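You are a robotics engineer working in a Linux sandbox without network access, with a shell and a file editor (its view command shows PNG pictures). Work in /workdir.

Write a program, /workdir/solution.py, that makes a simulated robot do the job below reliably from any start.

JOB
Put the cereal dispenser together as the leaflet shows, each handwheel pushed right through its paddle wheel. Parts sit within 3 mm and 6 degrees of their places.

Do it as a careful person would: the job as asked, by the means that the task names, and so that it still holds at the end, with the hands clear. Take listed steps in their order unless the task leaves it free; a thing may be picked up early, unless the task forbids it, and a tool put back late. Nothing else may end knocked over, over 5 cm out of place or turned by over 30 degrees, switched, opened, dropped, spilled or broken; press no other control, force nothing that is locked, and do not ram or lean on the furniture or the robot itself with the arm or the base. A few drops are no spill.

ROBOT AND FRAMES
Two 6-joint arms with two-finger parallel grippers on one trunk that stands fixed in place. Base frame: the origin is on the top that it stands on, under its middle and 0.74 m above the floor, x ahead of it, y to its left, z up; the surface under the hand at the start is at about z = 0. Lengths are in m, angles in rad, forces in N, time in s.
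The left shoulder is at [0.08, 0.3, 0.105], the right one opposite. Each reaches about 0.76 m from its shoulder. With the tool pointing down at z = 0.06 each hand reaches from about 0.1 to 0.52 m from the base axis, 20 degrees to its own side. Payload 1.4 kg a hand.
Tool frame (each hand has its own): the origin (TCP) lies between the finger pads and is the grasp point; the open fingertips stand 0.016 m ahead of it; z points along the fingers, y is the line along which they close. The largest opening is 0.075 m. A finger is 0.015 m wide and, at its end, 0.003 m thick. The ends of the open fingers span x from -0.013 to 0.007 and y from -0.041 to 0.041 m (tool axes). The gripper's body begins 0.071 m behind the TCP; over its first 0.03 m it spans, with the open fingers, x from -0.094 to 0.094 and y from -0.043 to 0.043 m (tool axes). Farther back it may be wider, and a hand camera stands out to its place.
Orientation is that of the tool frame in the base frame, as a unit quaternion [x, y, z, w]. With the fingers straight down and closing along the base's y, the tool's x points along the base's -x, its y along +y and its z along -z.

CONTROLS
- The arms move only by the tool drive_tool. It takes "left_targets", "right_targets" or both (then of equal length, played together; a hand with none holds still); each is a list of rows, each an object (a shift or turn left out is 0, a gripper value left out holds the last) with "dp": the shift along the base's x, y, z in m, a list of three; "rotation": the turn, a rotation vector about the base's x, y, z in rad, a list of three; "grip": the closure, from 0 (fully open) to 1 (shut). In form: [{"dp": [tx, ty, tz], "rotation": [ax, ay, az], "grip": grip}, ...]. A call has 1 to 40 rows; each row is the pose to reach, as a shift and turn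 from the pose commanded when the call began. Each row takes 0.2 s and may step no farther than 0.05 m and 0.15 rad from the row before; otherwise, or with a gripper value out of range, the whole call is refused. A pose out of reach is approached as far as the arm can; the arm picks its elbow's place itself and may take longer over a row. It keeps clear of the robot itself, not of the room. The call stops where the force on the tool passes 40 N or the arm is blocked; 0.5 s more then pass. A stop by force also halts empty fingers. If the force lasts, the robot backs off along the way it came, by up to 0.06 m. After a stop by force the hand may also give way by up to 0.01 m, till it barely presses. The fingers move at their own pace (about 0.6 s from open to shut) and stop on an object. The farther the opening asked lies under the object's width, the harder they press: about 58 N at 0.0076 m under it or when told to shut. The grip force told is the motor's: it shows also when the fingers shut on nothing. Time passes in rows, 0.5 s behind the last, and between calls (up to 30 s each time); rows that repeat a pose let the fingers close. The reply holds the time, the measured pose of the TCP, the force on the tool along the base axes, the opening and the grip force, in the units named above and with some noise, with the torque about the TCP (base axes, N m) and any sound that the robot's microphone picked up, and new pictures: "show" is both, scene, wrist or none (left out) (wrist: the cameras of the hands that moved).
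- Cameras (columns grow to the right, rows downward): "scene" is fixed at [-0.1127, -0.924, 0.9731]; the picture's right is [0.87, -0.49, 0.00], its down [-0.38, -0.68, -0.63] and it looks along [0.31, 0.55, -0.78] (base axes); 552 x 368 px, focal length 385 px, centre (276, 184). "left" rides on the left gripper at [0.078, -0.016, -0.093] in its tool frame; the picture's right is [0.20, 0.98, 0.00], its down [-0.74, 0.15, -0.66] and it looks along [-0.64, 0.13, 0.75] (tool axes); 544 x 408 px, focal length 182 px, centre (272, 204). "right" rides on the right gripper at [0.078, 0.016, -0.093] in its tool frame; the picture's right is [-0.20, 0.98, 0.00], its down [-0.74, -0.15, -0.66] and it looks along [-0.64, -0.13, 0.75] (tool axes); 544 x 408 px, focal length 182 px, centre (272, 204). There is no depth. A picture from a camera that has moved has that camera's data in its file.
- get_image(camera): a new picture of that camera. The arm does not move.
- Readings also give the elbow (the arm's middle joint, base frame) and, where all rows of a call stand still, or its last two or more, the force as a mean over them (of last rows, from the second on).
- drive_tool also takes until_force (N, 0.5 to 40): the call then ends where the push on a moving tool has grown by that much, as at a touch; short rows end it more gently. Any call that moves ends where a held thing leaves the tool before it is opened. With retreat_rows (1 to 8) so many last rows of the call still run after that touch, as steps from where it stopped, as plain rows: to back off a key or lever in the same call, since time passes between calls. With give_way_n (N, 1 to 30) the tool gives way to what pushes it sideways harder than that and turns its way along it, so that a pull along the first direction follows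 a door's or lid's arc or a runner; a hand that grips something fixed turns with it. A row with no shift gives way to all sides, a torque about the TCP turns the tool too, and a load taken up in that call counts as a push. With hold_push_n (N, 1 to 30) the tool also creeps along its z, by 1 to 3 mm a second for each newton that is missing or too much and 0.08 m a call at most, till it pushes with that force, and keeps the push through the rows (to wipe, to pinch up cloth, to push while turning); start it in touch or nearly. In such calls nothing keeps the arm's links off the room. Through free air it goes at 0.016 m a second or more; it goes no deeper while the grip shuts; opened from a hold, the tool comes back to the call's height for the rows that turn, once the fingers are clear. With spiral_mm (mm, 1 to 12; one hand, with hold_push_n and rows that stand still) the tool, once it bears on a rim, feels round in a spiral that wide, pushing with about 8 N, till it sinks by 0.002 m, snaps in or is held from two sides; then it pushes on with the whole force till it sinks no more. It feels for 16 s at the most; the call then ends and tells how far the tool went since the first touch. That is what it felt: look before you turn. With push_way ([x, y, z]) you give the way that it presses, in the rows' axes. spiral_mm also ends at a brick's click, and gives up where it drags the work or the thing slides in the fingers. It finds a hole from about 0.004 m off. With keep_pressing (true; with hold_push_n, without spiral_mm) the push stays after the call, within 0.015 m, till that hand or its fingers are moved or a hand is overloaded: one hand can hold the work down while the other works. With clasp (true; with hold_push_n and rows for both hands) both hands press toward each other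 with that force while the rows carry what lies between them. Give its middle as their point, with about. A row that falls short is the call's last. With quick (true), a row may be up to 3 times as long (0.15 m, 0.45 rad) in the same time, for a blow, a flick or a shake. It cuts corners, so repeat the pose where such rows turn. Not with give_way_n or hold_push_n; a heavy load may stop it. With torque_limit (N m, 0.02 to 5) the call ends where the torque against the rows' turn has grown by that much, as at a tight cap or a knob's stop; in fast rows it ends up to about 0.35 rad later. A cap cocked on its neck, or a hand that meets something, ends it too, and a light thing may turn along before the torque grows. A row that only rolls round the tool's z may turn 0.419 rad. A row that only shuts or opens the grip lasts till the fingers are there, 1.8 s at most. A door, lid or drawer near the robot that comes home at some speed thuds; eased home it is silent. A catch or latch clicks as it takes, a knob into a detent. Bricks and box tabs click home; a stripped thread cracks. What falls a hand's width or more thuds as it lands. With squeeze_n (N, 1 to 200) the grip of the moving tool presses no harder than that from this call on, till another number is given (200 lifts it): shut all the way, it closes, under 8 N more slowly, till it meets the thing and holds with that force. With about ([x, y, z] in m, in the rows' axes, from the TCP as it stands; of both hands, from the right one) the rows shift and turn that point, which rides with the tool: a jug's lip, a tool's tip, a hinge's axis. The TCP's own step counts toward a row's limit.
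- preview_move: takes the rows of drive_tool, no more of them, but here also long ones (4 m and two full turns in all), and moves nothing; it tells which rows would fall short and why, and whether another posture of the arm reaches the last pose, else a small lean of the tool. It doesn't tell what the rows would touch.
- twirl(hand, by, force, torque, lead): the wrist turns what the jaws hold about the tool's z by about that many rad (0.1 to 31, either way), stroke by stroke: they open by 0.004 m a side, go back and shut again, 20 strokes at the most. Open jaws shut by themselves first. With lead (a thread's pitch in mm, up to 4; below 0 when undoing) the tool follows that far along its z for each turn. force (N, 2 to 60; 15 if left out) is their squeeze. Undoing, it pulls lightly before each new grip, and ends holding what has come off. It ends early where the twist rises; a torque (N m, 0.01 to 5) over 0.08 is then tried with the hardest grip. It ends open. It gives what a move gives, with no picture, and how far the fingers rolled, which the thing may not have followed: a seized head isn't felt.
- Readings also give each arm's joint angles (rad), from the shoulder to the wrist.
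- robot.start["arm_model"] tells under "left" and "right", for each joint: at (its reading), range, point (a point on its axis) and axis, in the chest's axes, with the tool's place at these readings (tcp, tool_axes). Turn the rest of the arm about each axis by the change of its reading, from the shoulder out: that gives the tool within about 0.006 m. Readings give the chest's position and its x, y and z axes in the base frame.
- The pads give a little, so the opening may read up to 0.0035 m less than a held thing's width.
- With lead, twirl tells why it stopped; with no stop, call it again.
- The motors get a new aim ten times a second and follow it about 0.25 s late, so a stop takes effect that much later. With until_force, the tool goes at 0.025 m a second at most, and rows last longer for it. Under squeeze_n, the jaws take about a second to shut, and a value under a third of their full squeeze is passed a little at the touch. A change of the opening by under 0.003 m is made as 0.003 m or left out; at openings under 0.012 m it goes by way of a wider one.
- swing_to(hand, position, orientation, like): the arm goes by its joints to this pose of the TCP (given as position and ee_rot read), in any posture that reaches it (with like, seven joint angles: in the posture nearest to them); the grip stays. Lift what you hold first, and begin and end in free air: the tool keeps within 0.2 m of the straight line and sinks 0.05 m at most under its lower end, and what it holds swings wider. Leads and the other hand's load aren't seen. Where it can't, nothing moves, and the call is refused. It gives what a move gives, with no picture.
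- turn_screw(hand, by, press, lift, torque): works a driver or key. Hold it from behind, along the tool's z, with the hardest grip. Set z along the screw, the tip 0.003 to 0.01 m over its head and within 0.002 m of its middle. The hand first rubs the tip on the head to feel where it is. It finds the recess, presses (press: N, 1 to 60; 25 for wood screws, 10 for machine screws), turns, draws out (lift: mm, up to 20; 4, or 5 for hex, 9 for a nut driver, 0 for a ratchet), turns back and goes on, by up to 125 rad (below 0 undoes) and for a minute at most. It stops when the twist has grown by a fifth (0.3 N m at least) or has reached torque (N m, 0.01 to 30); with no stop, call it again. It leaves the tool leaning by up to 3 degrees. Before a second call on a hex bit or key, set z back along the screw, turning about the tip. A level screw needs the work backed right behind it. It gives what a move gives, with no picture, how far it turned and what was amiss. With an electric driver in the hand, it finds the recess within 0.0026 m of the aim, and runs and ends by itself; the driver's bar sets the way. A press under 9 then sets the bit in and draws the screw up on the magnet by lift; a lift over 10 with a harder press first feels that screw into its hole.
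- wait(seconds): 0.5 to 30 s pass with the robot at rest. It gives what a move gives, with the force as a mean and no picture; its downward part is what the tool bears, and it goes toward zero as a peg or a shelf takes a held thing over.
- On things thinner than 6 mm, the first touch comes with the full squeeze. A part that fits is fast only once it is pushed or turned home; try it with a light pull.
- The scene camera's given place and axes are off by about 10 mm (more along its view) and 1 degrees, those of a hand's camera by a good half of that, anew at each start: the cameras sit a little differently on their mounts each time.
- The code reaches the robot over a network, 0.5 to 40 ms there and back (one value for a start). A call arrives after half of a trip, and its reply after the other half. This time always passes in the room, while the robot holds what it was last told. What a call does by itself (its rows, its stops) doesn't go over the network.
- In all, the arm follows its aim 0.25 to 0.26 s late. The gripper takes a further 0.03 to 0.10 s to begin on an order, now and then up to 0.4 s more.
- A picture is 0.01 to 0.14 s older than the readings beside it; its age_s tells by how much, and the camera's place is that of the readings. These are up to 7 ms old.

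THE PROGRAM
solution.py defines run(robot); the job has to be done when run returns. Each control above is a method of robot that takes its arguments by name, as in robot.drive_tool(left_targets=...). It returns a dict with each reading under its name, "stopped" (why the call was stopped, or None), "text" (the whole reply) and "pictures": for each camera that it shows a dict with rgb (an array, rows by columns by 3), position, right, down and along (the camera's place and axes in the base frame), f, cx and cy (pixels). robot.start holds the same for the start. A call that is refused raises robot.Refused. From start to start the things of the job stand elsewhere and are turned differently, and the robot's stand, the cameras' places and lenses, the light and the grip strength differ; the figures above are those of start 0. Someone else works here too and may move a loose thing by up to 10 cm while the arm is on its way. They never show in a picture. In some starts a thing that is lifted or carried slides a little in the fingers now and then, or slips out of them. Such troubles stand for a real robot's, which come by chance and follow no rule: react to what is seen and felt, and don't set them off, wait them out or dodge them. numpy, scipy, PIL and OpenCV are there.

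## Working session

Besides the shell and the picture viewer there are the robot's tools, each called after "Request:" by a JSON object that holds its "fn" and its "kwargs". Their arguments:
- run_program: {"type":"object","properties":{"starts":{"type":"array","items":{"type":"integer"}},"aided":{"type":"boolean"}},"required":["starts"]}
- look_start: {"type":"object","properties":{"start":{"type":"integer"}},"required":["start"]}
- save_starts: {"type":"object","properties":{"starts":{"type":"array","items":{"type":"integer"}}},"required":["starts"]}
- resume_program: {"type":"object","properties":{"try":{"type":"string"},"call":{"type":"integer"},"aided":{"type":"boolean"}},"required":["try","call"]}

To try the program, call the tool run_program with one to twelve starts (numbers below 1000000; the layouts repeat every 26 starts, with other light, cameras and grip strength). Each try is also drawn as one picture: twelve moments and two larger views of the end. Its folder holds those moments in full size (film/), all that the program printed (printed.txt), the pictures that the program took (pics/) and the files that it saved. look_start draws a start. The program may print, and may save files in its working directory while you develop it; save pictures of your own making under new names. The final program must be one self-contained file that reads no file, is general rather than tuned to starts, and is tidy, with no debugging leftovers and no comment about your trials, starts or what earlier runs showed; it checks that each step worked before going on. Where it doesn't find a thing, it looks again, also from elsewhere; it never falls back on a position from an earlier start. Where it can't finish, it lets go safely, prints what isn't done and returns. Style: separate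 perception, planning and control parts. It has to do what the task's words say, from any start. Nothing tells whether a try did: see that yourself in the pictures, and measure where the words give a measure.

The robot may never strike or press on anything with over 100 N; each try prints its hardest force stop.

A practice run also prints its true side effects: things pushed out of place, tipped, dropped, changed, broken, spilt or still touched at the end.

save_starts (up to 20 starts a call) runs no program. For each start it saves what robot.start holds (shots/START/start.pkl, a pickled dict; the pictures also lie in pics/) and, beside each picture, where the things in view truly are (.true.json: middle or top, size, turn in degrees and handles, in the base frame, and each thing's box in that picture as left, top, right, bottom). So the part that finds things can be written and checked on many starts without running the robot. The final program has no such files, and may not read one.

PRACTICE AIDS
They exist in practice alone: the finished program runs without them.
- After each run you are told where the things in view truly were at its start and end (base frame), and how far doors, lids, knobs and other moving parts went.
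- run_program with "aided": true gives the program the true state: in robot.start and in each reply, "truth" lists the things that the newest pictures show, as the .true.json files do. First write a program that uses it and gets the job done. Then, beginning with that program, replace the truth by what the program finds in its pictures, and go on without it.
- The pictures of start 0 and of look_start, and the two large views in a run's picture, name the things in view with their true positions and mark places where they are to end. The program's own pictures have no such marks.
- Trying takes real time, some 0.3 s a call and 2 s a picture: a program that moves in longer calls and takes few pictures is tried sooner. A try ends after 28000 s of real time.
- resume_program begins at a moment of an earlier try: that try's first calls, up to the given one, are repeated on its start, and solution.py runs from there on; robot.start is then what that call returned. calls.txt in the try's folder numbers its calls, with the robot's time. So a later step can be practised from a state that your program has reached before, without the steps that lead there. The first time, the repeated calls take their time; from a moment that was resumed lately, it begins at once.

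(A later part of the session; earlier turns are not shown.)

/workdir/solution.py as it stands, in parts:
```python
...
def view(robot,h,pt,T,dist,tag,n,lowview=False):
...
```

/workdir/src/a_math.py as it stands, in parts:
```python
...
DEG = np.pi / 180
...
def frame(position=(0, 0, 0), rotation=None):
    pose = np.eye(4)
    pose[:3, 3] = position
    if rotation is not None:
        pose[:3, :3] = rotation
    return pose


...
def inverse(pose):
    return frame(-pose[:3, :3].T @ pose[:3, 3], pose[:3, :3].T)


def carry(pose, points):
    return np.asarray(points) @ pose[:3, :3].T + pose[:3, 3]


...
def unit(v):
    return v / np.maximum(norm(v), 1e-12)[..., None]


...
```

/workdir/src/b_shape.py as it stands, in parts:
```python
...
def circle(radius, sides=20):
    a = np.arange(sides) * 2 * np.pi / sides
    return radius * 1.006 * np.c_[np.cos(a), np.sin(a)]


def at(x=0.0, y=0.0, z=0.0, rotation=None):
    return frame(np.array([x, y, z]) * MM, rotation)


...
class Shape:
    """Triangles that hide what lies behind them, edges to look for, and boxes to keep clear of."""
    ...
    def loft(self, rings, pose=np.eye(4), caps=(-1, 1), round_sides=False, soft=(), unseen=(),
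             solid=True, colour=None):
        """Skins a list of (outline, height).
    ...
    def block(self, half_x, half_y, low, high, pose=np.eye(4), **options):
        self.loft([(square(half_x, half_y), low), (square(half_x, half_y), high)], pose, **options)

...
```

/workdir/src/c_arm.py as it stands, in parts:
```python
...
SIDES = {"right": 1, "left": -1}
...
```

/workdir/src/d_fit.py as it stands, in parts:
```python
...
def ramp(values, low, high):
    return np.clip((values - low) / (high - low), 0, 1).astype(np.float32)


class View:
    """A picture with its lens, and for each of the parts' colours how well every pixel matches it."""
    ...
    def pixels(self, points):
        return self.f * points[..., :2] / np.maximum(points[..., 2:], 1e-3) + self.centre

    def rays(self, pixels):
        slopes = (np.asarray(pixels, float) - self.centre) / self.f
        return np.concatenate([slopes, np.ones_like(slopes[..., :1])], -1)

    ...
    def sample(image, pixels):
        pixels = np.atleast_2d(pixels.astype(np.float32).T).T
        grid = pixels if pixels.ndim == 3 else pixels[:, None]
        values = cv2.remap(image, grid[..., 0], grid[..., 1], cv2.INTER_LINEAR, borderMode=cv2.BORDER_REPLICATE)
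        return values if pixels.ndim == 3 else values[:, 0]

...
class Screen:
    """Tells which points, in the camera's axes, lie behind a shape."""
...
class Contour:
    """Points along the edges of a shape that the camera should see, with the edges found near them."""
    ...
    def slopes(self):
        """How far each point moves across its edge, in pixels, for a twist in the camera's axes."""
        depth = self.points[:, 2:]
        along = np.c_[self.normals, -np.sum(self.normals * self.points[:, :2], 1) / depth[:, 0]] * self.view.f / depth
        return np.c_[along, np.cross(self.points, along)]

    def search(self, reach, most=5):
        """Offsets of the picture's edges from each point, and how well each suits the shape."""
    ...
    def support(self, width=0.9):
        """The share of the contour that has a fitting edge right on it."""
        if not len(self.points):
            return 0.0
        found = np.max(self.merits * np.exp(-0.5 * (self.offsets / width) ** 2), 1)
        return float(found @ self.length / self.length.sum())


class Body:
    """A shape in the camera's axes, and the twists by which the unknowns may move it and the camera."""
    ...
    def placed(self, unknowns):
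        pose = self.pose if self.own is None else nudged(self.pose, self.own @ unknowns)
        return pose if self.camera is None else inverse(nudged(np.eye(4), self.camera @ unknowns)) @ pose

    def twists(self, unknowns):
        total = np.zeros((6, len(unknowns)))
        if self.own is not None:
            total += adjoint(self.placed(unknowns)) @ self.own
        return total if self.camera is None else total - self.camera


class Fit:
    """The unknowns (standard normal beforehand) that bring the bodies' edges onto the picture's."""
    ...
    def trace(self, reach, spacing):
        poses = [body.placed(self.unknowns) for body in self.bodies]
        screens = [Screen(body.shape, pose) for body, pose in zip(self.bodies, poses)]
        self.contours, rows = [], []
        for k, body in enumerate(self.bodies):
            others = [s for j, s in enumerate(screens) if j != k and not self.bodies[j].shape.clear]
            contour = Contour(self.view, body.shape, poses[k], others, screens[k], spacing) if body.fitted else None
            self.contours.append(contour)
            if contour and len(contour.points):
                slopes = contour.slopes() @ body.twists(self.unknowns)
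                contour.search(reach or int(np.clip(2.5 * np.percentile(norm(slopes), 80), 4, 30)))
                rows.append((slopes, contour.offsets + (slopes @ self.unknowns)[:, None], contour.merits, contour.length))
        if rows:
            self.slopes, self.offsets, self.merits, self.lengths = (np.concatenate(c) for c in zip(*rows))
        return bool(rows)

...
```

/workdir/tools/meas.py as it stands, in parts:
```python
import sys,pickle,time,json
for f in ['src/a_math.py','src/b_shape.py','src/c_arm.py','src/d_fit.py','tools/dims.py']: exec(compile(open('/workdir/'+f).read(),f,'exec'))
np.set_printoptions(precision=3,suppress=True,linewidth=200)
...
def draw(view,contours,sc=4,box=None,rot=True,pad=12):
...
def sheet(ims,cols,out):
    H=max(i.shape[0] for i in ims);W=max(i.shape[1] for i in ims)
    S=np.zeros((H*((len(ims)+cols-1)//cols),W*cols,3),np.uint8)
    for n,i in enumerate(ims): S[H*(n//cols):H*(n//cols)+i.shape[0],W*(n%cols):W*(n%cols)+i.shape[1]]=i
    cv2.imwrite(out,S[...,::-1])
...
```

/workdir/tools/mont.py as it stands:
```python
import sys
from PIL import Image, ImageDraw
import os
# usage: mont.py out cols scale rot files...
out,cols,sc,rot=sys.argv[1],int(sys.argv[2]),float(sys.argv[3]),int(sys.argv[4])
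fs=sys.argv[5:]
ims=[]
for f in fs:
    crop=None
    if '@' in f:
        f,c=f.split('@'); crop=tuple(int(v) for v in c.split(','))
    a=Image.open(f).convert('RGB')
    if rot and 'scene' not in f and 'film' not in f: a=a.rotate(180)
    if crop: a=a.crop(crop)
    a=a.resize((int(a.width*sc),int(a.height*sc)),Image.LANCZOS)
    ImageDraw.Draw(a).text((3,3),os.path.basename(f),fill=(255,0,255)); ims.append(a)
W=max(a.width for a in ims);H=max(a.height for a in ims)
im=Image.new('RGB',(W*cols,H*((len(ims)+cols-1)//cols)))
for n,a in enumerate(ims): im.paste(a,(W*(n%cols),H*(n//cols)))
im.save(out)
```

```bash
cd /workdir && export OMP_NUM_THREADS=1 OPENBLAS_NUM_THREADS=1 && cat > tools/zoom.py <<'E'
import numpy as np,cv2
def zoom(rgb,box,sc,gamma=1.0,grid=20,rot=True):
    x0,y0,x1,y1=box
    im=(255*(rgb[y0:y1,x0:x1]/255.)**gamma).astype(np.uint8)
    im=cv2.resize(im,None,fx=sc,fy=sc,interpolation=cv2.INTER_CUBIC)
    if grid:
        for x in range(-(-x0//grid)*grid,x1,grid):
            for y in range(-(-y0//grid)*grid,y1,grid):
                cv2.circle(im,(int((x-x0+.5)*sc),int((y-y0+.5)*sc)),1,(255,0,255),-1)
            cv2.putText(im,str(x),(int((x-x0)*sc)-8,10),0,.35,(255,255,0),1)
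        for y in range(-(-y0//grid)*grid,y1,grid): cv2.putText(im,str(y),(0,int((y-y0+.5)*sc)+4),0,.35,(255,255,0),1)
    return im
E
python3 - <<'E'
import pickle,numpy as np,cv2,sys
sys.path.insert(0,'tools')
from zoom import zoom
L=pickle.load(open('runs/007_start9/log.pkl','rb'))
ims=[zoom(L[i][1]['pictures']['left']['rgb'],(60,165,430,360),4,0.55) for i in (11,14)]
cv2.imwrite('view/a.png',np.vstack(ims)[...,::-1])
E
```

```text
(no output)
```

View /workdir/view/a.png

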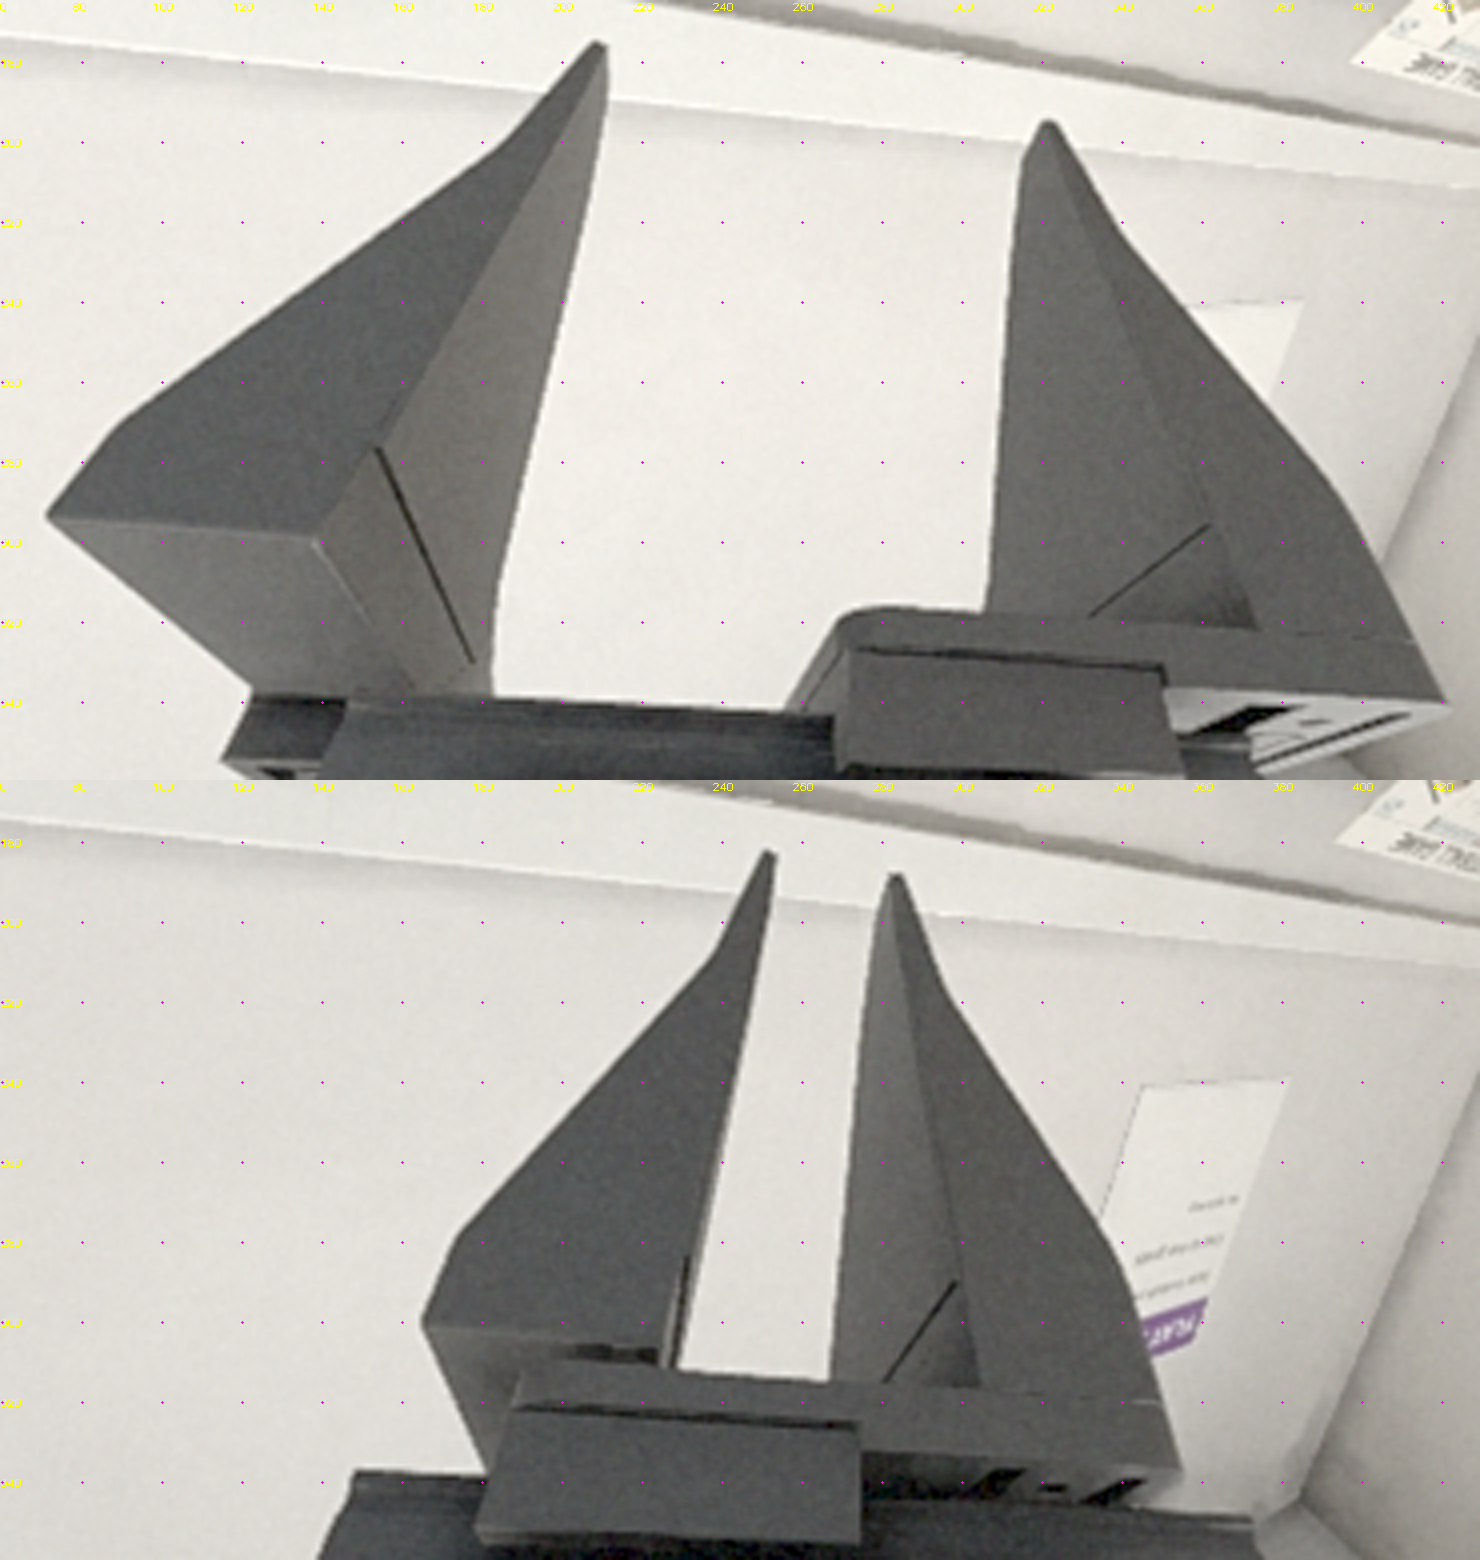

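```bash
cd /workdir && export OMP_NUM_THREADS=1 OPENBLAS_NUM_THREADS=1 && python3 - <<'E'
exec(open('tools/meas.py').read())
L=pickle.load(open('runs/007_start9/log.pkl','rb'))
r=L[11][1]; v=View(r['pictures']['left']); T=frame(r['left_position'],Rotation.from_quat(r['left_ee_rot']).as_matrix())
M=inverse(T)@v.told_pose; print(M)
P=dict(Atip=(-1,599,42,769,71),Ak1=(-1,503,145,716,177),Ak2=(-1,120,422,459,456),Ahump=(-1,46,514,421,543),Ahin=(-1,316,540,665,568),Aline=(-1,377,447,688,476),
Btip=(1,1049,120,896,93),Bk1=(1,1121,232,947,208),Bk2=(1,1335,485,1110,460),Broot=(1,1451,705,1184,690),Bup=(1,1413,641,1158,623),Bline=(1,1210,524,956,502),Bcar=(1,852,650,520,625))
for n,(s,a,b,c,d) in P.items():
    A=np.zeros((3,3));B=np.zeros(3)
    for (x,y),g in (((a,b),.0749),((c,d),.019)):
        ray=unit(M[:3,:3]@v.rays([x/4+59.5,y/4+164.5])); o=M[:3,3]-[0,s*g/2,0]
        W=np.eye(3)-np.outer(ray,ray); A+=W;B+=W@o
    print(n,np.linalg.solve(A,B)*1000*[1,s,1])
E
```

```text
[[ 0.203 -0.738 -0.644  0.078]
 [ 0.979  0.154  0.132 -0.017]
 [ 0.002 -0.657  0.754 -0.093]
 [ 0.     0.     0.     1.   ]]
Atip [7.48  7.008 8.266]
Ak1 [  8.678  12.039 -20.413]
Ak2 [  8.208  29.746 -61.33 ]
Ahump [  7.892  29.954 -68.846]
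Ahin [  8.755   9.622 -69.537]
Aline [  7.881   9.015 -61.119]
Btip [ 7.551 -4.014  7.945]
Bk1 [  5.833   3.115 -16.417]
Bk2 [  7.628  17.293 -54.839]
Broot [  6.327  19.154 -75.373]
Bup [  6.507  18.313 -70.158]
Bline [  8.038  -1.317 -61.089]
Bcar [  5.879 -39.515 -73.807]
```

```bash
cd /workdir && export OMP_NUM_THREADS=1 OPENBLAS_NUM_THREADS=1 && cat tools/ba.py && cat > tools/fing.py <<'E'
exec(open('/workdir/tools/meas.py').read())
import glob
FD=dict(xf=7,z0=10,w0=2,t0=2.5,za=4,wa=10,z1=-18,w1=27,t1=7.5,z2=-58,w2=70,t2=24,z3=-69.5,t3=24.5,z4=-75,zc=-70,lc=34)
def finger(d,side,gap):
    s=Shape('black'); ta=np.interp(-d['za'],[-d['z0'],-d['z1']],[d['t0'],d['t1']])
    def ring(w,t): return np.array([(d['xf'],0),(d['xf'],t),(d['xf']-w,t*0.5),(d['xf']-w,0)])
    rings=[(ring(d['w2']+20,d['t3']),d['z4'] if side>0 else d['z3']),(ring(d['w2'],d['t2']),d['z2']),(ring(d['w1'],d['t1']),d['z1']),(ring(d['wa'],ta),d['za']),(ring(d['w0'],d['t0']),d['z0'])]
    rings=[(((o+[0,gap/2])*[1,side])[::side],z) for o,z in rings]
    s.loft(rings,unseen=(1,2,3))
    if side>0: s.block(4,d['lc']/2+1,d['z4']-5,d['zc'],at(d['xf']-4,gap/2-d['lc']/2-1),colour='none'); s.outline_only[-12:]=True
    return s
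def hand(d,gap):
    a,b=finger(d,-1,gap),finger(d,1,gap)
    a.triangles=np.concatenate([a.triangles,b.triangles]); a.edges=np.concatenate([a.edges,b.edges]); a.outline_only=np.r_[a.outline_only,b.outline_only]; a.edge_colours+=b.edge_colours
    a.block(47,47,-110,-80,at(-44)); a.outline_only[:]=True
    a.edges=a.edges[:-12]; a.outline_only=a.outline_only[:-12]; a.edge_colours=a.edge_colours[:-12]
    return a
def tool(r,h): return frame(r[h+'_position'],Rotation.from_quat(r[h+'_ee_rot']).as_matrix())
groups=[]
for n in range(26):
    if n==4: continue
    S=pickle.load(open(f'/workdir/shots/{n}/start.pkl','rb'))
    for h in SIDES: groups.append(dict(name=f'{n}{h[0]}',h=h,M=inverse(tool(S,h))@View(S['pictures'][h]).told_pose,pics=[(View(S['pictures'][h]),S[h+'_finger_gap']*1000)]))
for n in (9,12):
    L=pickle.load(open(f'/workdir/runs/007_start{n}/log.pkl','rb'))
    for h in SIDES:
        g=[g for g in groups if g['name']==f'{n}{h[0]}'][0]
        for tag,r in L:
            if tag=='finger' and h in r['pictures']: g['pics'].append((View(r['pictures'][h]),r[h+'_finger_gap']*1000))
Lc=np.diag([.004,.004,.006,.6*DEG,.6*DEG,.6*DEG])
if __name__=='__main__':
  keys=list(FD)
  for g in groups:
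    v,gap=g['pics'][1 if len(g['pics'])>1 else 0]
    f=Fit(v,[Body(hand(FD,gap),inverse(g['M']),None,Lc)],6); g['u']=f.unknowns
  for it in range(6):
    A=[];B=[];N=len(groups)*6+len(keys)
    H=np.eye(N); H[-len(keys):,-len(keys):]*=1/5**2; b=np.zeros(N)
    for k,g in enumerate(groups):
        b[6*k:6*k+6]=-g['u']; g['cs']=[]
        for v,gap in g['pics']:
            sh=hand(FD,gap); body=Body(sh,inverse(g['M']),None,Lc); P=body.placed(g['u'])
            c=Contour(v,sh,P,[],Screen(sh,P)); c.search(4); g['cs'].append(c)
            wd=[2,1.5,1,.8,.7,.6][it]
            w=c.merits*np.exp(-.5*(c.offsets/wd)**2); j=w.argmax(1); e=c.offsets[np.arange(len(j)),j]; w=w.max(1)*c.length
            J=np.zeros((len(e),N)); J[:,6*k:6*k+6]=c.slopes()@body.twists(g['u'])
            for m,key in enumerate(keys):
                s2=hand({**FD,key:FD[key]+.05},gap); E=s2.edges[c.edge]; p=carry(P,E[:,0]+c.share[:,None]*(E[:,1]-E[:,0]))
                J[:,-len(keys)+m]=np.sum((v.pixels(p)-c.pixels)*c.normals,1)/.05
            H+=J.T@(J*w[:,None]); b+=J.T@(w*e)
    x=np.linalg.solve(H,b)
    for k,g in enumerate(groups): g['u']=g['u']+x[6*k:6*k+6]
    for m,key in enumerate(keys): FD[key]+=x[-len(keys)+m]
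    print({k:round(float(v),1) for k,v in FD.items()},np.mean([c.support() for g in groups for c in g['cs']]))
  print(np.sqrt(np.diag(np.linalg.inv(H)))[-len(keys):])
  U=np.array([Lc@g['u'] for g in groups])*np.r_[[1000]*3,[1/DEG]*3]
  print(U.mean(0),U.std(0)); print(np.round([g['cs'][0].support() for g in groups],2))
  for g,u in zip(groups,U):
      if len(g['pics'])>1: print(g['name'],u)
  pickle.dump((FD,{g['name']:Lc@g['u'] for g in groups}),open('/workdir/view/fing.pkl','wb'))
  sel=[g for g in groups if g['name'] in('9l','12r','3r','20l')]
  sheet([draw(g['pics'][k][0],[g['cs'][k]],2.2,(60,150,480,400),False) for g,k in zip(sel,(0,1,3,0))],2,'/workdir/view/a.png')
E
python3 tools/fing.py
```

```text
exec(open('/workdir/tools/meas.py').read())
import os
if os.path.exists('tools/dim.json'):
    for k,v in json.load(open('tools/dim.json')).items(): DIM[k].update({a:b for a,b in v.items() if a in DIM[k]})
for a in sys.argv[2:]:
    k,v=a.split('='); k,n=k.split('.'); DIM[k][n]=float(v)
FIX={'lid':('lip','z0'),'tray':('t','fl'),'hopper':('i',),'chute':('f0','f1'),'stand':('pinx','pc','rw','rh','ch','ch2')}
runs=['runs/005_start0','runs/007_start9','runs/007_start12']
S=[]
for r in runs:
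    for s in shots(r+'/log.pkl'):
        if s['tag'] in('finger','other'): continue
        s['run']=r; s['truth']=[t for t in s['truth'] if t['name'] in KIND and t['tilt'] in(0,90) and not(KIND[t['name']]=='hopper' and t['tilt'])]
        v=View(s['pic']); fmask(v,s['h']); s['v']=v; S.append(s)
st=pickle.load(open('view/ba.pkl','rb')) if os.path.exists('view/ba.pkl') else {'cam':{},'obj':{}}
CAM,OBJ=st['cam'],st['obj']
key=lambda s,t:(s['run'],t['name'],tuple(t['centre']),t['yaw'])
def opose(s,t):
    o=OBJ.setdefault(key(s,t),np.zeros(3)); return tpose(t)@flat(o[0]*MM,o[1]*MM,o[2]*DEG)
dn=[(k,n) for k in DIM for n in DIM[k] if n not in FIX.get(k,())]
def bodies(s,C,Lc): return [Body(SH[t['name']],inverse(C)@opose(s,t),None,Lc,fitted=norm((inverse(C)@tpose(t))[:3,3])<0.4) for t in s['truth']]
for it,width in enumerate(eval(sys.argv[1])):
    SH={n:mk(k,n) for n,k in KIND.items()}
    DE={}
    for k,n in dn:
        d=dict(DIM[k]); d[n]+=0.01; DE[k,n]=(mk(k,'green',d).edges-mk(k,'green').edges)[:,:2]/0.01
    for s in S:
        for t in s['truth']: opose(s,t)
    ok=list(OBJ); N=len(dn)+3*len(ok); H=np.zeros((N,N)); g=np.zeros(N); tot=0
    for s in S:
        id=(s['run'],s['i']); fresh=id not in CAM or width>=2
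        C=s['v'].told_pose if fresh else CAM[id]
        Lc=np.diag([.006,.006,.006,3*DEG,3*DEG,3*DEG]); f=Fit(s['v'],bodies(s,C,Lc),6,wide=fresh); f=max([f,Fit(s['v'],bodies(s,C,Lc),6,f.unknowns)],key=lambda f:f.score) if fresh else f; C=CAM[id]=nudged(C,Lc@f.unknowns)
        f.trace(int(2.5*width+2),3.0); s['f']=f; tot+=f.score
        Hc=np.eye(6)*1e-2; B=np.zeros((6,N)); gc=np.zeros(6)
        for t,c in zip(s['truth'],f.contours):
            if c is None or not len(c.points): continue
            w=c.merits*np.exp(-.5*(c.offsets/width)**2); b=w.argmax(1); r=c.offsets[np.arange(len(b)),b]; w=w.max(1)*c.length
            sl=c.slopes(); Jc=-sl@Lc; k=KIND[t['name']]
            o=len(dn)+3*ok.index(key(s,t)); idx=[i for i,(a,n) in enumerate(dn) if a==k]
            cols=[np.sum(sl[:,:3]*((DE[dn[i]][c.edge,0]*(1-c.share[:,None])+DE[dn[i]][c.edge,1]*c.share[:,None])@c.pose[:3,:3].T),1) for i in idx]
            J=np.c_[np.array(cols).T,(sl@adjoint(c.pose))[:,[0,1,5]]*[MM,MM,DEG]]; idx+=[o,o+1,o+2]
            H[np.ix_(idx,idx)]+=J.T*w@J; g[idx]+=J.T*w@r; B[:,idx]+=Jc.T*w@J; Hc+=Jc.T*w@Jc; gc+=Jc.T*w@r
        H-=B.T@np.linalg.solve(Hc,B); g-=B.T@np.linalg.solve(Hc,gc)
    pr=np.r_[np.ones(len(dn))*1.0,np.ones(3*len(ok))*60]; x0=np.r_[np.zeros(len(dn)),np.concatenate([OBJ[k] for k in ok])]
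    x=np.linalg.solve(H+np.diag(pr),g-pr*x0)*1.3
    for i,(k,n) in enumerate(dn): DIM[k][n]=round(DIM[k][n]+x[i],2)
    for i,k in enumerate(ok): OBJ[k]+=x[len(dn)+3*i:][:3]
    print(it,width,round(tot),flush=True)
sd=np.sqrt(np.diag(np.linalg.inv(H+np.diag(pr))))
for k in DIM: print(k,' '.join('%s=%.1f%s'%(n,DIM[k][n],'!' if (k,n) not in dn else '?' if sd[dn.index((k,n))]>.3 else '') for n in DIM[k]))
json.dump(DIM,open('tools/dim.json','w')); pickle.dump(st,open('view/ba.pkl','wb'))
for k in DIM:
    L=[(c.pixels.std(0).prod()**.5*len(c.points)/c.expected,n,c) for n,s in enumerate(S) for t,c in zip(s['truth'],s['f'].contours) if c is not None and len(c.points)>30 and KIND[t['name']]==k and len(c.points)>0.5*c.expected]
    L.sort(key=lambda a:-a[0]); sheet([draw(c.view,[c],400) for _,n,c in L[:16:4]],4,f'view/ba_{k}.png')
{'xf': 7.6, 'z0': 12.0, 'w0': 4.2, 't0': 2.1, 'za': 8.0, 'wa': 13.7, 'z1': -14.9, 'w1': 31.8, 't1': 7.0, 'z2': -55.4, 'w2': 63.5, 't2': 23.6, 'z3': -66.4, 't3': 23.9, 'z4': -71.5, 'zc': -66.5, 'lc': 33.6} 0.3310820223920367
{'xf': 7.7, 'z0': 11.8, 'w0': 7.4, 't0': 2.0, 'za': 9.6, 'wa': 14.1, 'z1': -14.7, 'w1': 32.7, 't1': 6.8, 'z2': -55.4, 'w2': 62.4, 't2': 23.5, 'z3': -66.2, 't3': 23.6, 'z4': -71.2, 'zc': -66.2, 'lc': 33.5} 0.3466039426690438
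{'xf': 7.8, 'z0': 11.7, 'w0': 10.0, 't0': 2.0, 'za': 9.9, 'wa': 14.1, 'z1': -14.9, 'w1': 33.1, 't1': 6.8, 'z2': -55.6, 'w2': 62.2, 't2': 23.5, 'z3': -66.2, 't3': 23.5, 'z4': -71.2, 'zc': -66.3, 'lc': 33.5} 0.35666135941089044
{'xf': 7.8, 'z0': 11.7, 'w0': 10.2, 't0': 2.0, 'za': 10.1, 'wa': 14.0, 'z1': -15.1, 'w1': 33.4, 't1': 6.8, 'z2': -55.8, 'w2': 62.3, 't2': 23.6, 'z3': -66.2, 't3': 23.6, 'z4': -71.2, 'zc': -66.3, 'lc': 33.6} 0.3631582713472432
{'xf': 7.8, 'z0': 11.8, 'w0': 10.2, 't0': 2.1, 'za': 10.1, 'wa': 14.0, 'z1': -15.2, 'w1': 33.6, 't1': 6.9, 'z2': -55.9, 'w2': 62.3, 't2': 23.6, 'z3': -66.2, 't3': 23.6, 'z4': -71.2, 'zc': -66.3, 'lc': 33.6} 0.36629380360815383
{'xf': 7.8, 'z0': 11.9, 'w0': 10.1, 't0': 2.1, 'za': 10.2, 'wa': 13.9, 'z1': -15.2, 'w1': 33.6, 't1': 6.9, 'z2': -55.9, 'w2': 62.4, 't2': 23.7, 'z3': -66.1, 't3': 23.7, 'z4': -71.2, 'zc': -66.3, 'lc': 33.6} 0.3674850012209795
[0.683 0.702 1.337 0.076 1.127 0.759 0.736 0.244 0.096 0.7   0.238 0.065 0.69  0.07  0.688 0.688 0.045]
[ 0.158  0.081  0.134  0.053 -0.089  0.098] [3.705 3.304 5.983 0.503 0.662 0.609]
[0.26 0.44 0.39 0.48 0.25 0.28 0.26 0.53 0.25 0.41 0.41 0.37 0.23 0.43 0.38 0.32 0.38 0.5  0.42 0.53 0.34 0.36 0.31 0.4  0.26 0.36 0.47 0.32 0.19 0.41 0.38 0.51 0.45 0.39 0.43 0.38 0.26 0.21 0.33
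 0.44 0.26 0.34 0.27 0.27 0.27 0.25 0.35 0.47 0.27 0.43]
9r [ 3.76  -2.896 -4.079  0.203  1.001 -0.507]
9l [ 5.644 -2.078  3.468 -0.057 -0.126 -0.021]
12r [-1.708 -2.343 -2.947 -0.092  0.209 -0.418]
12l [-1.523  5.37  -3.731  0.742 -0.308  0.119]
```

View /workdir/view/a.png

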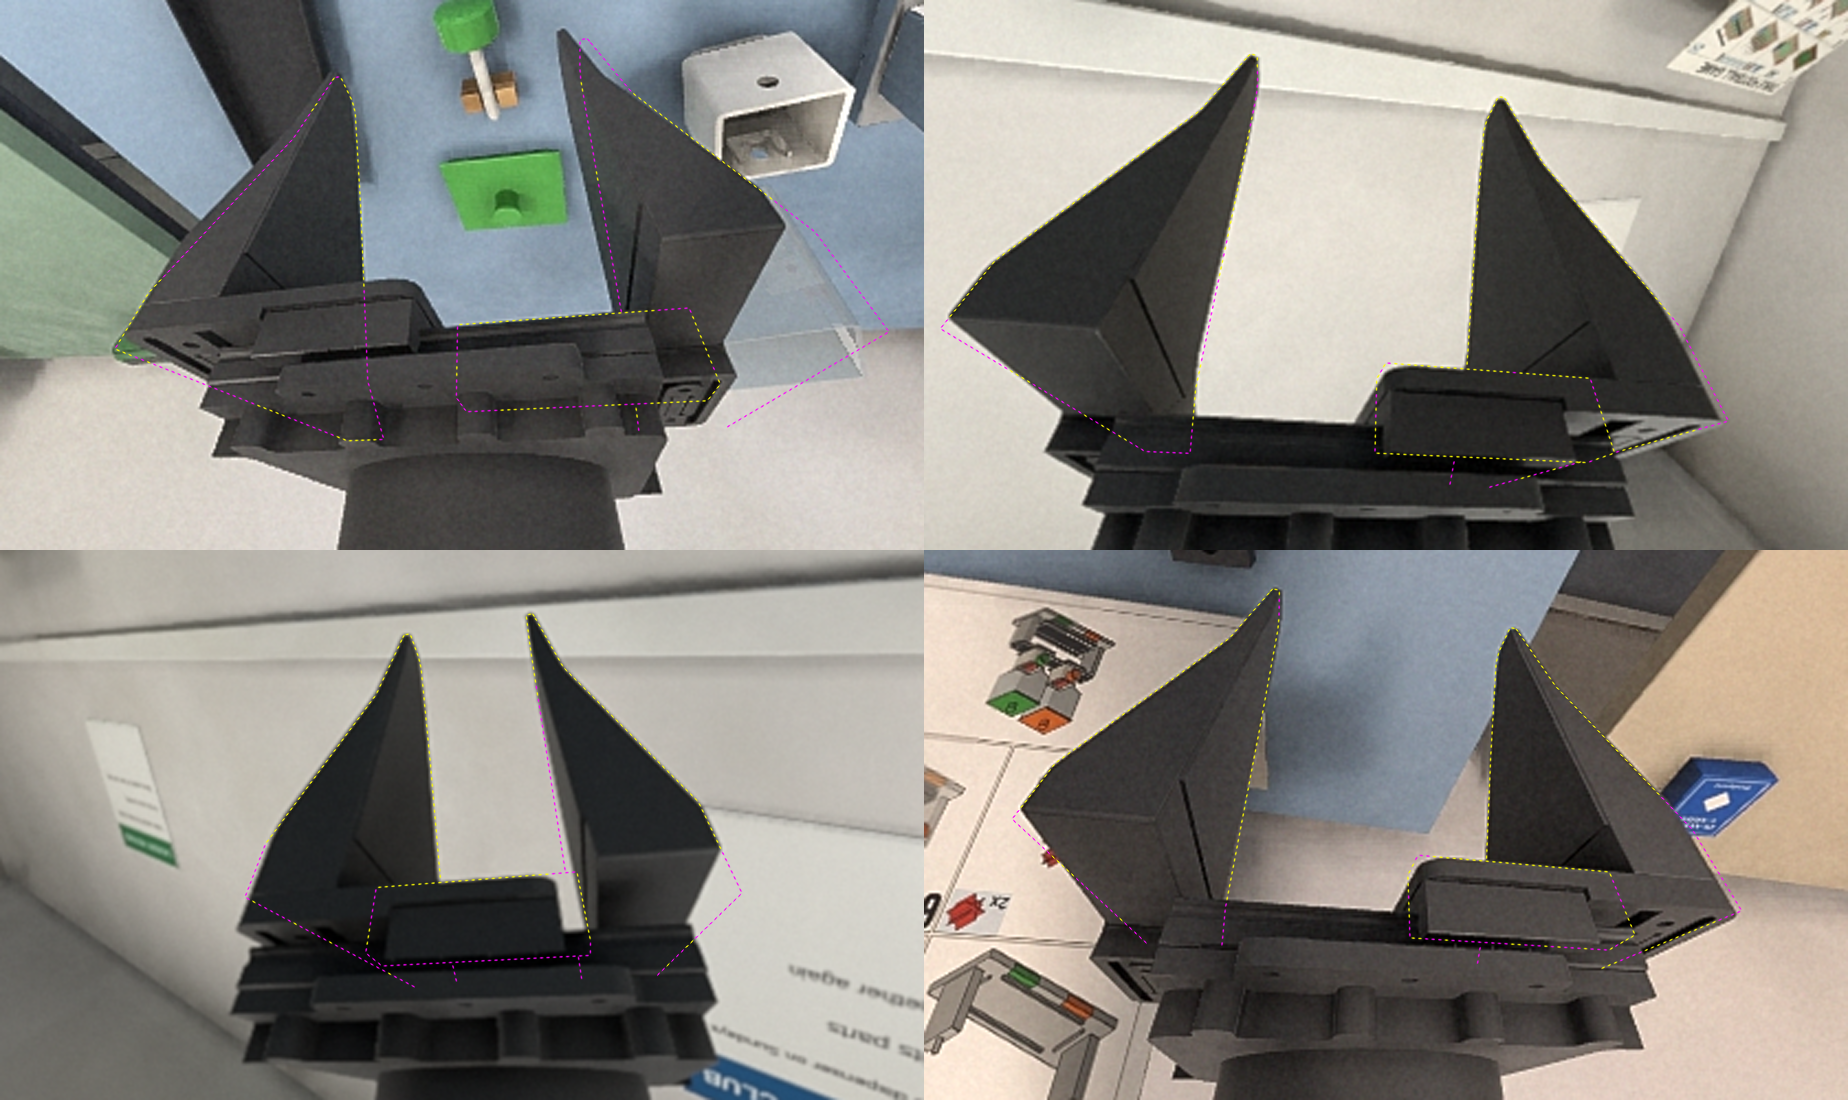

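```bash
cd /workdir && export OMP_NUM_THREADS=1 OPENBLAS_NUM_THREADS=1 && python3 - <<'E'
s=open('tools/fing.py').read()
a=s.index('FD=dict'); b=s.index('def tool')
s=s[:a]+'''FD=dict(xf=7.8,z0=12,w0=6,t0=2.1,za=8,wa=14,z1=-15,w1=33,t1=7,z2=-56,w2=62,t2=23.6,z3=-66,t3=23.7,z4=-71.2,i1=0,i2=0,w3=75)
def hand(d,gap,h):
    s=Shape('any'); ta=np.interp(-d['za'],[-d['z0'],-d['z1']],[d['t0'],d['t1']])
    def ring(w,t,i=0): return np.array([(d['xf'],i),(d['xf'],t),(d['xf']-w,t),(d['xf']-w,i)])
    for side in(-1,1):
        rings=[(ring(d['w3'],d['t3'],d['i2']),d['z4'] if side==-SIDES[h] else d['z3']),(ring(d['w2'],d['t2'],d['i2']),d['z2']),(ring(d['w1'],d['t1'],d['i1']),d['z1']),(ring(d['wa'],ta),d['za']),(ring(d['w0'],d['t0']),d['z0'])]
        s.loft([(((o+[0,gap/2])*[1,side])[::side],z) for o,z in rings],unseen=(0,1,2,3))
    s.outline_only[:]=True
    n=len(s.edges)
    s.block(8,19,-80,-65.5,at(d['xf']-8,-SIDES[h]*(gap/2-17)))
    s.block(47,47,-110,-76,at(-44))
    s.edges=s.edges[:n]; s.outline_only=s.outline_only[:n]; s.edge_colours=s.edge_colours[:n]
    return s
'''+s[b:]
s=s.replace("hand(FD,gap)","hand(FD,gap,g['h'])").replace(".05},gap)",".05},gap,g['h'])")
s=s.replace("groups=[]","""groups=[]
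_s=Contour.search
def search(self,reach,most=5):
    k=self.outer
    for n in('edge','share','points','normals','outer','length','pixels'): setattr(self,n,getattr(self,n)[k])
    _s(self,reach,most)
    P=self.pixels[:,None]+self.offsets[...,None]*self.normals[:,None]; g=self.view.image.mean(2)
    a,b=(self.view.sample(g,P+k*self.normals[:,None]) for k in(-1.5,1.5))
    self.merits*=ramp(b/(a+3),1.1,1.5)
Contour.search=search""").replace("slopes = c","slopes = c")
s=s.replace("for it in range(6)","for it in range(8)").replace("[2,1.5,1,.8,.7,.6]","[2,2,1.5,1.5,1,.8,.7,.6]")
open('tools/fing.py','w').write(s)
s=open('src/d_fit.py').read()
E
sed -i 's/^                slopes = contour.slopes() @ body.twists(self.unknowns)\n//' src/d_fit.py
python3 - <<'E'
s=open('/workdir/tools/fing.py').read()
s=s.replace("""    k=self.outer
    for n in('edge','share','points','normals','outer','length','pixels'): setattr(self,n,getattr(self,n)[k])
""","").replace("self.merits*=ramp(b/(a+3),1.1,1.5)","self.merits*=ramp(b/(a+3),1.1,1.5)*self.outer[:,None]")
open('/workdir/tools/fing.py','w').write(s)
E
python3 tools/fing.py
```

```text
{'xf': 6.5, 'z0': 14.8, 'w0': 11.3, 't0': 2.0, 'za': 12.8, 'wa': 15.5, 'z1': -11.8, 'w1': 35.3, 't1': 6.9, 'z2': -52.5, 'w2': 66.7, 't2': 23.7, 'z3': -21.7, 't3': 23.6, 'z4': -112.9, 'i1': 0.5, 'i2': 1.8, 'w3': 60.3} 0.6363247434377249
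{'xf': 6.6, 'z0': 15.7, 'w0': 10.1, 't0': 2.3, 'za': 12.9, 'wa': 15.3, 'z1': -10.7, 'w1': 35.6, 't1': 7.1, 'z2': -49.1, 'w2': 70.3, 't2': 22.7, 'z3': -21.7, 't3': 23.4, 'z4': -112.9, 'i1': 0.8, 'i2': 3.1, 'w3': 60.3} 0.43889949056272104
{'xf': 6.7, 'z0': 16.0, 'w0': 10.8, 't0': 2.4, 'za': 12.3, 'wa': 15.8, 'z1': -10.8, 'w1': 35.9, 't1': 7.2, 'z2': -48.1, 'w2': 69.9, 't2': 22.6, 'z3': -21.7, 't3': 22.9, 'z4': -112.9, 'i1': 0.8, 'i2': 3.2, 'w3': 60.3} 0.524928989196883
{'xf': 6.8, 'z0': 16.0, 'w0': 11.1, 't0': 2.4, 'za': 10.7, 'wa': 17.1, 'z1': -10.8, 'w1': 36.0, 't1': 7.2, 'z2': -47.9, 'w2': 69.8, 't2': 22.5, 'z3': -21.7, 't3': 22.9, 'z4': -112.9, 'i1': 0.8, 'i2': 3.2, 'w3': 60.3} 0.5338444356641361
{'xf': 6.7, 'z0': 16.1, 'w0': 11.1, 't0': 2.4, 'za': 8.3, 'wa': 19.0, 'z1': -10.8, 'w1': 36.1, 't1': 7.3, 'z2': -47.8, 'w2': 69.6, 't2': 22.6, 'z3': -21.7, 't3': 22.9, 'z4': -112.9, 'i1': 0.9, 'i2': 3.2, 'w3': 60.3} 0.5357366480376665
{'xf': 6.6, 'z0': 16.1, 'w0': 11.1, 't0': 2.5, 'za': 5.9, 'wa': 20.8, 'z1': -10.8, 'w1': 36.0, 't1': 7.3, 'z2': -47.7, 'w2': 69.4, 't2': 22.7, 'z3': -21.7, 't3': 22.9, 'z4': -112.9, 'i1': 0.9, 'i2': 3.2, 'w3': 60.3} 0.5361899487209867
{'xf': 6.5, 'z0': 16.1, 'w0': 11.0, 't0': 2.5, 'za': 4.2, 'wa': 22.1, 'z1': -10.8, 'w1': 36.0, 't1': 7.4, 'z2': -47.7, 'w2': 69.4, 't2': 22.7, 'z3': -21.7, 't3': 23.0, 'z4': -112.9, 'i1': 0.9, 'i2': 3.2, 'w3': 60.3} 0.53713303526485
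{'xf': 6.5, 'z0': 16.0, 'w0': 10.9, 't0': 2.6, 'za': 3.4, 'wa': 22.6, 'z1': -10.8, 'w1': 35.9, 't1': 7.4, 'z2': -47.7, 'w2': 69.3, 't2': 22.8, 'z3': -21.7, 't3': 23.0, 'z4': -112.9, 'i1': 1.0, 'i2': 3.2, 'w3': 60.3} 0.5373766217714356
[0.694 0.721 0.283 0.068 1.194 0.764 0.752 0.359 0.088 0.723 0.404 0.085 5.    0.218 5.    0.064 0.076 5.   ]
[-0.11   0.013  0.076  0.04  -0.073  0.017] [3.85  3.707 6.859 0.326 0.272 0.323]
[0.6  0.49 0.43 0.56 0.58 0.52 0.47 0.53 0.54 0.54 0.6  0.48 0.58 0.51 0.5  0.57 0.6  0.54 0.6  0.51 0.42 0.51 0.59 0.51 0.6  0.54 0.65 0.49 0.66 0.53 0.58 0.56 0.62 0.47 0.61 0.51 0.41 0.5  0.6
 0.47 0.6  0.55 0.54 0.46 0.6  0.49 0.62 0.54 0.56 0.51]
9r [ 5.533 -5.259  1.051  0.482  0.282 -0.404]
9l [ 4.781 -4.249  6.509 -0.05   0.13  -0.107]
12r [-0.178 -5.178  0.384 -0.469 -0.313 -0.213]
12l [-1.458  2.38  -1.444  0.105 -0.564  0.007]
```

View /workdir/view/a.png

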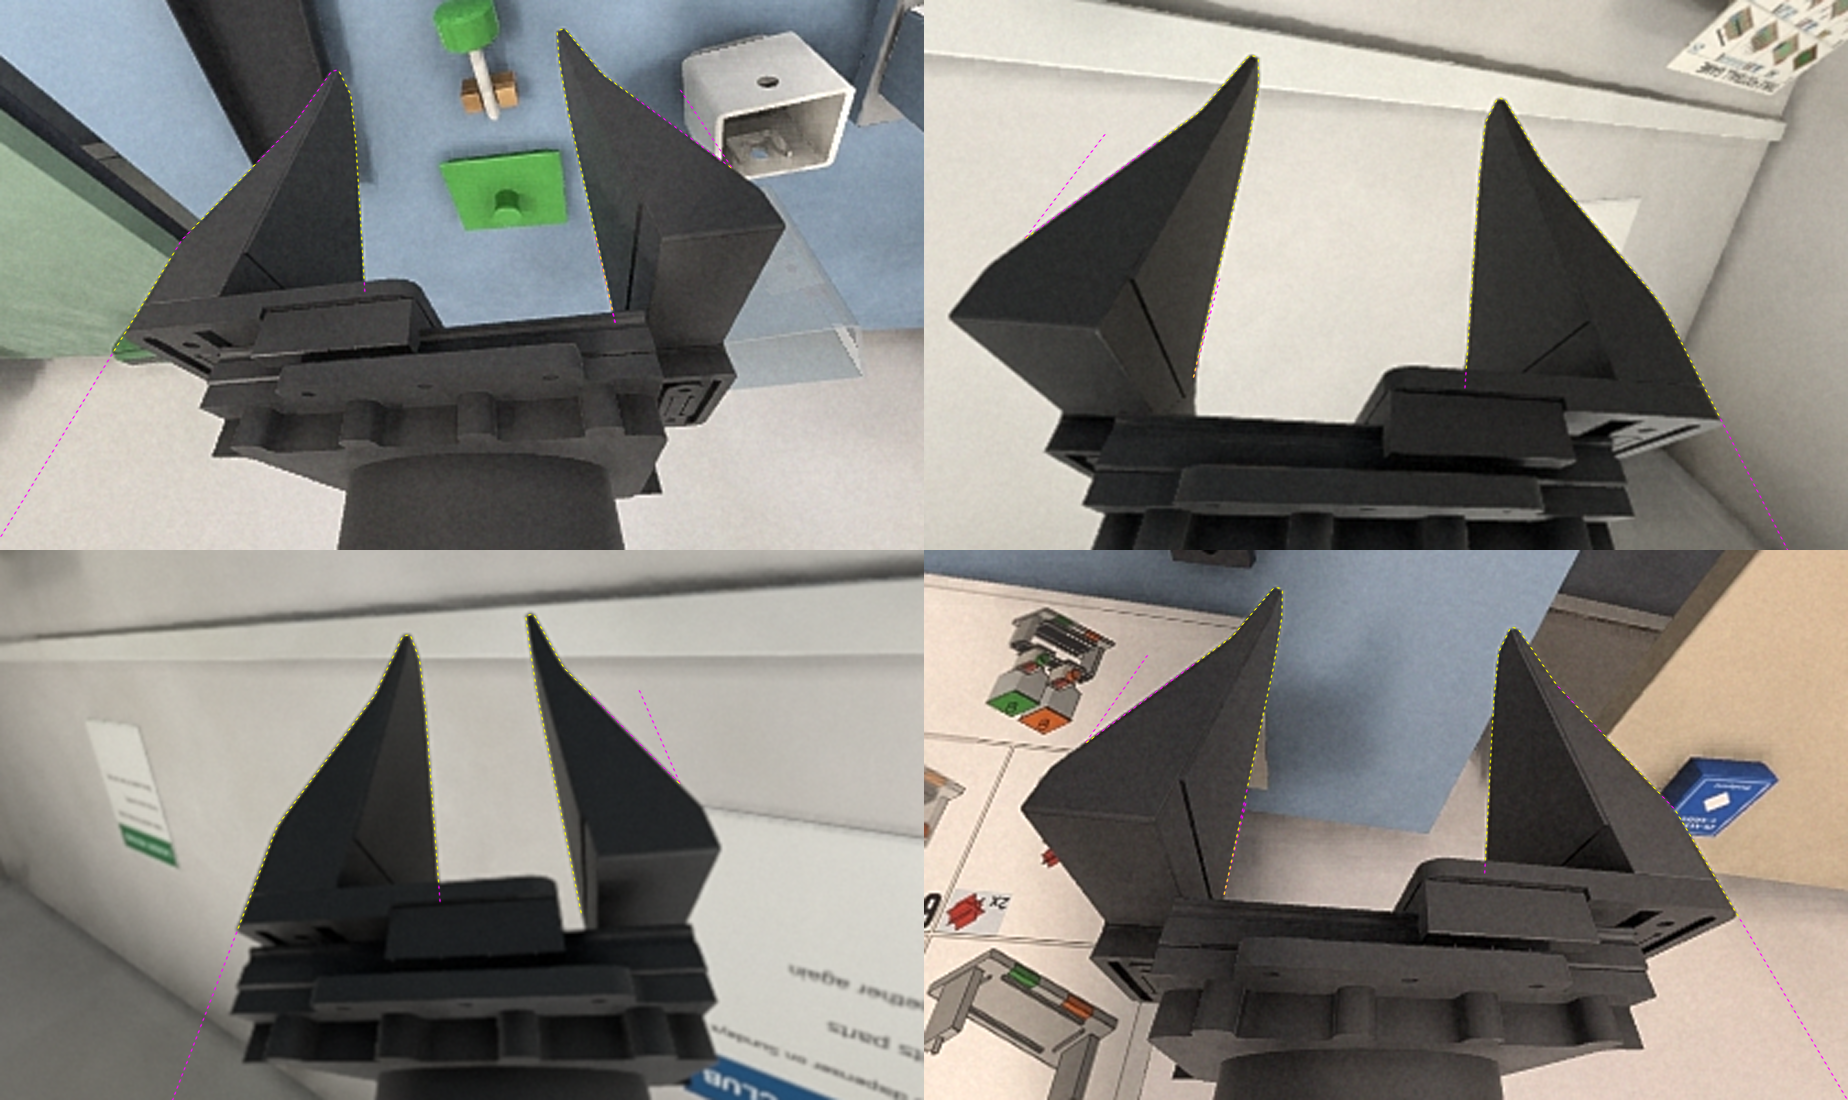

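```bash
cd /workdir && export OMP_NUM_THREADS=1 OPENBLAS_NUM_THREADS=1 && python3 - <<'E'
s=open('tools/fing.py').read()
a=s.index('FD=dict'); b=s.index('def tool')
s=s[:a]+'''FD=dict(xf=6.8,w0=10,t0=2.4,wa=16.5,z1=-11,w1=36,t1=7.2,z2=-51,w2=70,t2=23.6,t3=23.7,i1=0,i2=0,i0=0,ia=0)
def hand(d,gap,h):
    s=Shape('any'); ta=np.interp(-11,[-16,-d['z1']],[d['t0'],d['t1']])
    def ring(w,t,i=0): return np.array([(d['xf'],0.3),(d['xf'],t),(d['xf']-w,t),(d['xf']-w,i)])
    for side in(-1,1):
        rings=[(ring(85,d['t3'],d['i2']),-67 if side==-SIDES[h] else -61.5),(ring(d['w2'],d['t2'],d['i2']),d['z2']),(ring(d['w1'],d['t1'],d['i1']),d['z1']),(ring(d['wa'],ta,d['ia']),11),(ring(d['w0'],d['t0'],d['i0']),16)]
        s.loft([(((o+[0,gap/2])*[1,side])[::side],z) for o,z in rings],unseen=(0,1,2,3))
    s.outline_only[:]=True
    n=len(s.edges)
    s.block(8,19,-80,-60.5,at(d['xf']-8,-SIDES[h]*(gap/2-17)))
    s.block(47,47,-110,-71,at(-44))
    s.edges=s.edges[:n]; s.outline_only=s.outline_only[:n]; s.edge_colours=s.edge_colours[:n]
    return s
'''+s[b:]
s=s.replace("*=1/5**2","*=1/1**2").replace("for it in range(8)","for it in range(10)").replace("[2,2,1.5,1.5,1,.8,.7,.6]","[2,2,1.5,1.5,1,1,.8,.7,.6,.6]")
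open('tools/fing.py','w').write(s)
E
python3 tools/fing.py | tail -12; python3 tools/mont.py view/a.png 1 0.7 0 view/a.png
```

```text
{'xf': 5.2, 'w0': 8.5, 't0': 2.1, 'wa': 17.4, 'z1': -10.4, 'w1': 35.5, 't1': 7.0, 'z2': -51.0, 'w2': 70.8, 't2': 24.0, 't3': 23.9, 'i1': 0.8, 'i2': 3.1, 'i0': -0.5, 'ia': -0.1} 0.728649995092276
{'xf': 5.3, 'w0': 8.6, 't0': 2.2, 'wa': 17.1, 'z1': -10.4, 'w1': 35.3, 't1': 7.1, 'z2': -51.0, 'w2': 70.9, 't2': 24.1, 't3': 23.9, 'i1': 0.8, 'i2': 3.1, 'i0': -0.4, 'ia': -0.0} 0.7286413592921258
{'xf': 5.5, 'w0': 8.7, 't0': 2.3, 'wa': 16.9, 'z1': -10.5, 'w1': 35.3, 't1': 7.2, 'z2': -50.9, 'w2': 71.0, 't2': 24.0, 't3': 23.6, 'i1': 0.8, 'i2': 3.2, 'i0': -0.3, 'ia': -0.0} 0.7291211414195787
{'xf': 5.8, 'w0': 8.9, 't0': 2.4, 'wa': 16.7, 'z1': -10.6, 'w1': 35.4, 't1': 7.3, 'z2': -50.5, 'w2': 70.9, 't2': 23.8, 't3': 23.3, 'i1': 0.8, 'i2': 3.2, 'i0': -0.2, 'ia': -0.0} 0.7308420082722257
[0.552 0.387 0.071 0.391 0.241 0.353 0.088 0.181 0.498 0.078 0.087 0.072 0.102 0.076 0.086]
[ 0.     0.127  0.548 -0.199 -0.123  0.001] [3.98  3.74  6.86  0.334 0.47  0.33 ]
[0.79 0.68 0.64 0.7  0.8  0.72 0.69 0.75 0.84 0.77 0.81 0.73 0.82 0.73 0.65 0.75 0.72 0.69 0.83 0.7  0.62 0.74 0.73 0.73 0.86 0.76 0.84 0.69 0.85 0.7  0.79 0.77 0.83 0.66 0.78 0.77 0.6  0.72 0.83
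 0.69 0.81 0.72 0.77 0.74 0.87 0.75 0.77 0.73 0.85 0.71]
9r [ 4.231 -5.331  1.94   0.252  0.88  -0.47 ]
9l [ 5.538 -4.27   7.299 -0.317 -0.277 -0.113]
12r [-1.093 -5.174  1.385 -0.659  0.135 -0.221]
12l [-0.464  2.4   -0.837 -0.148 -1.044 -0.032]
```

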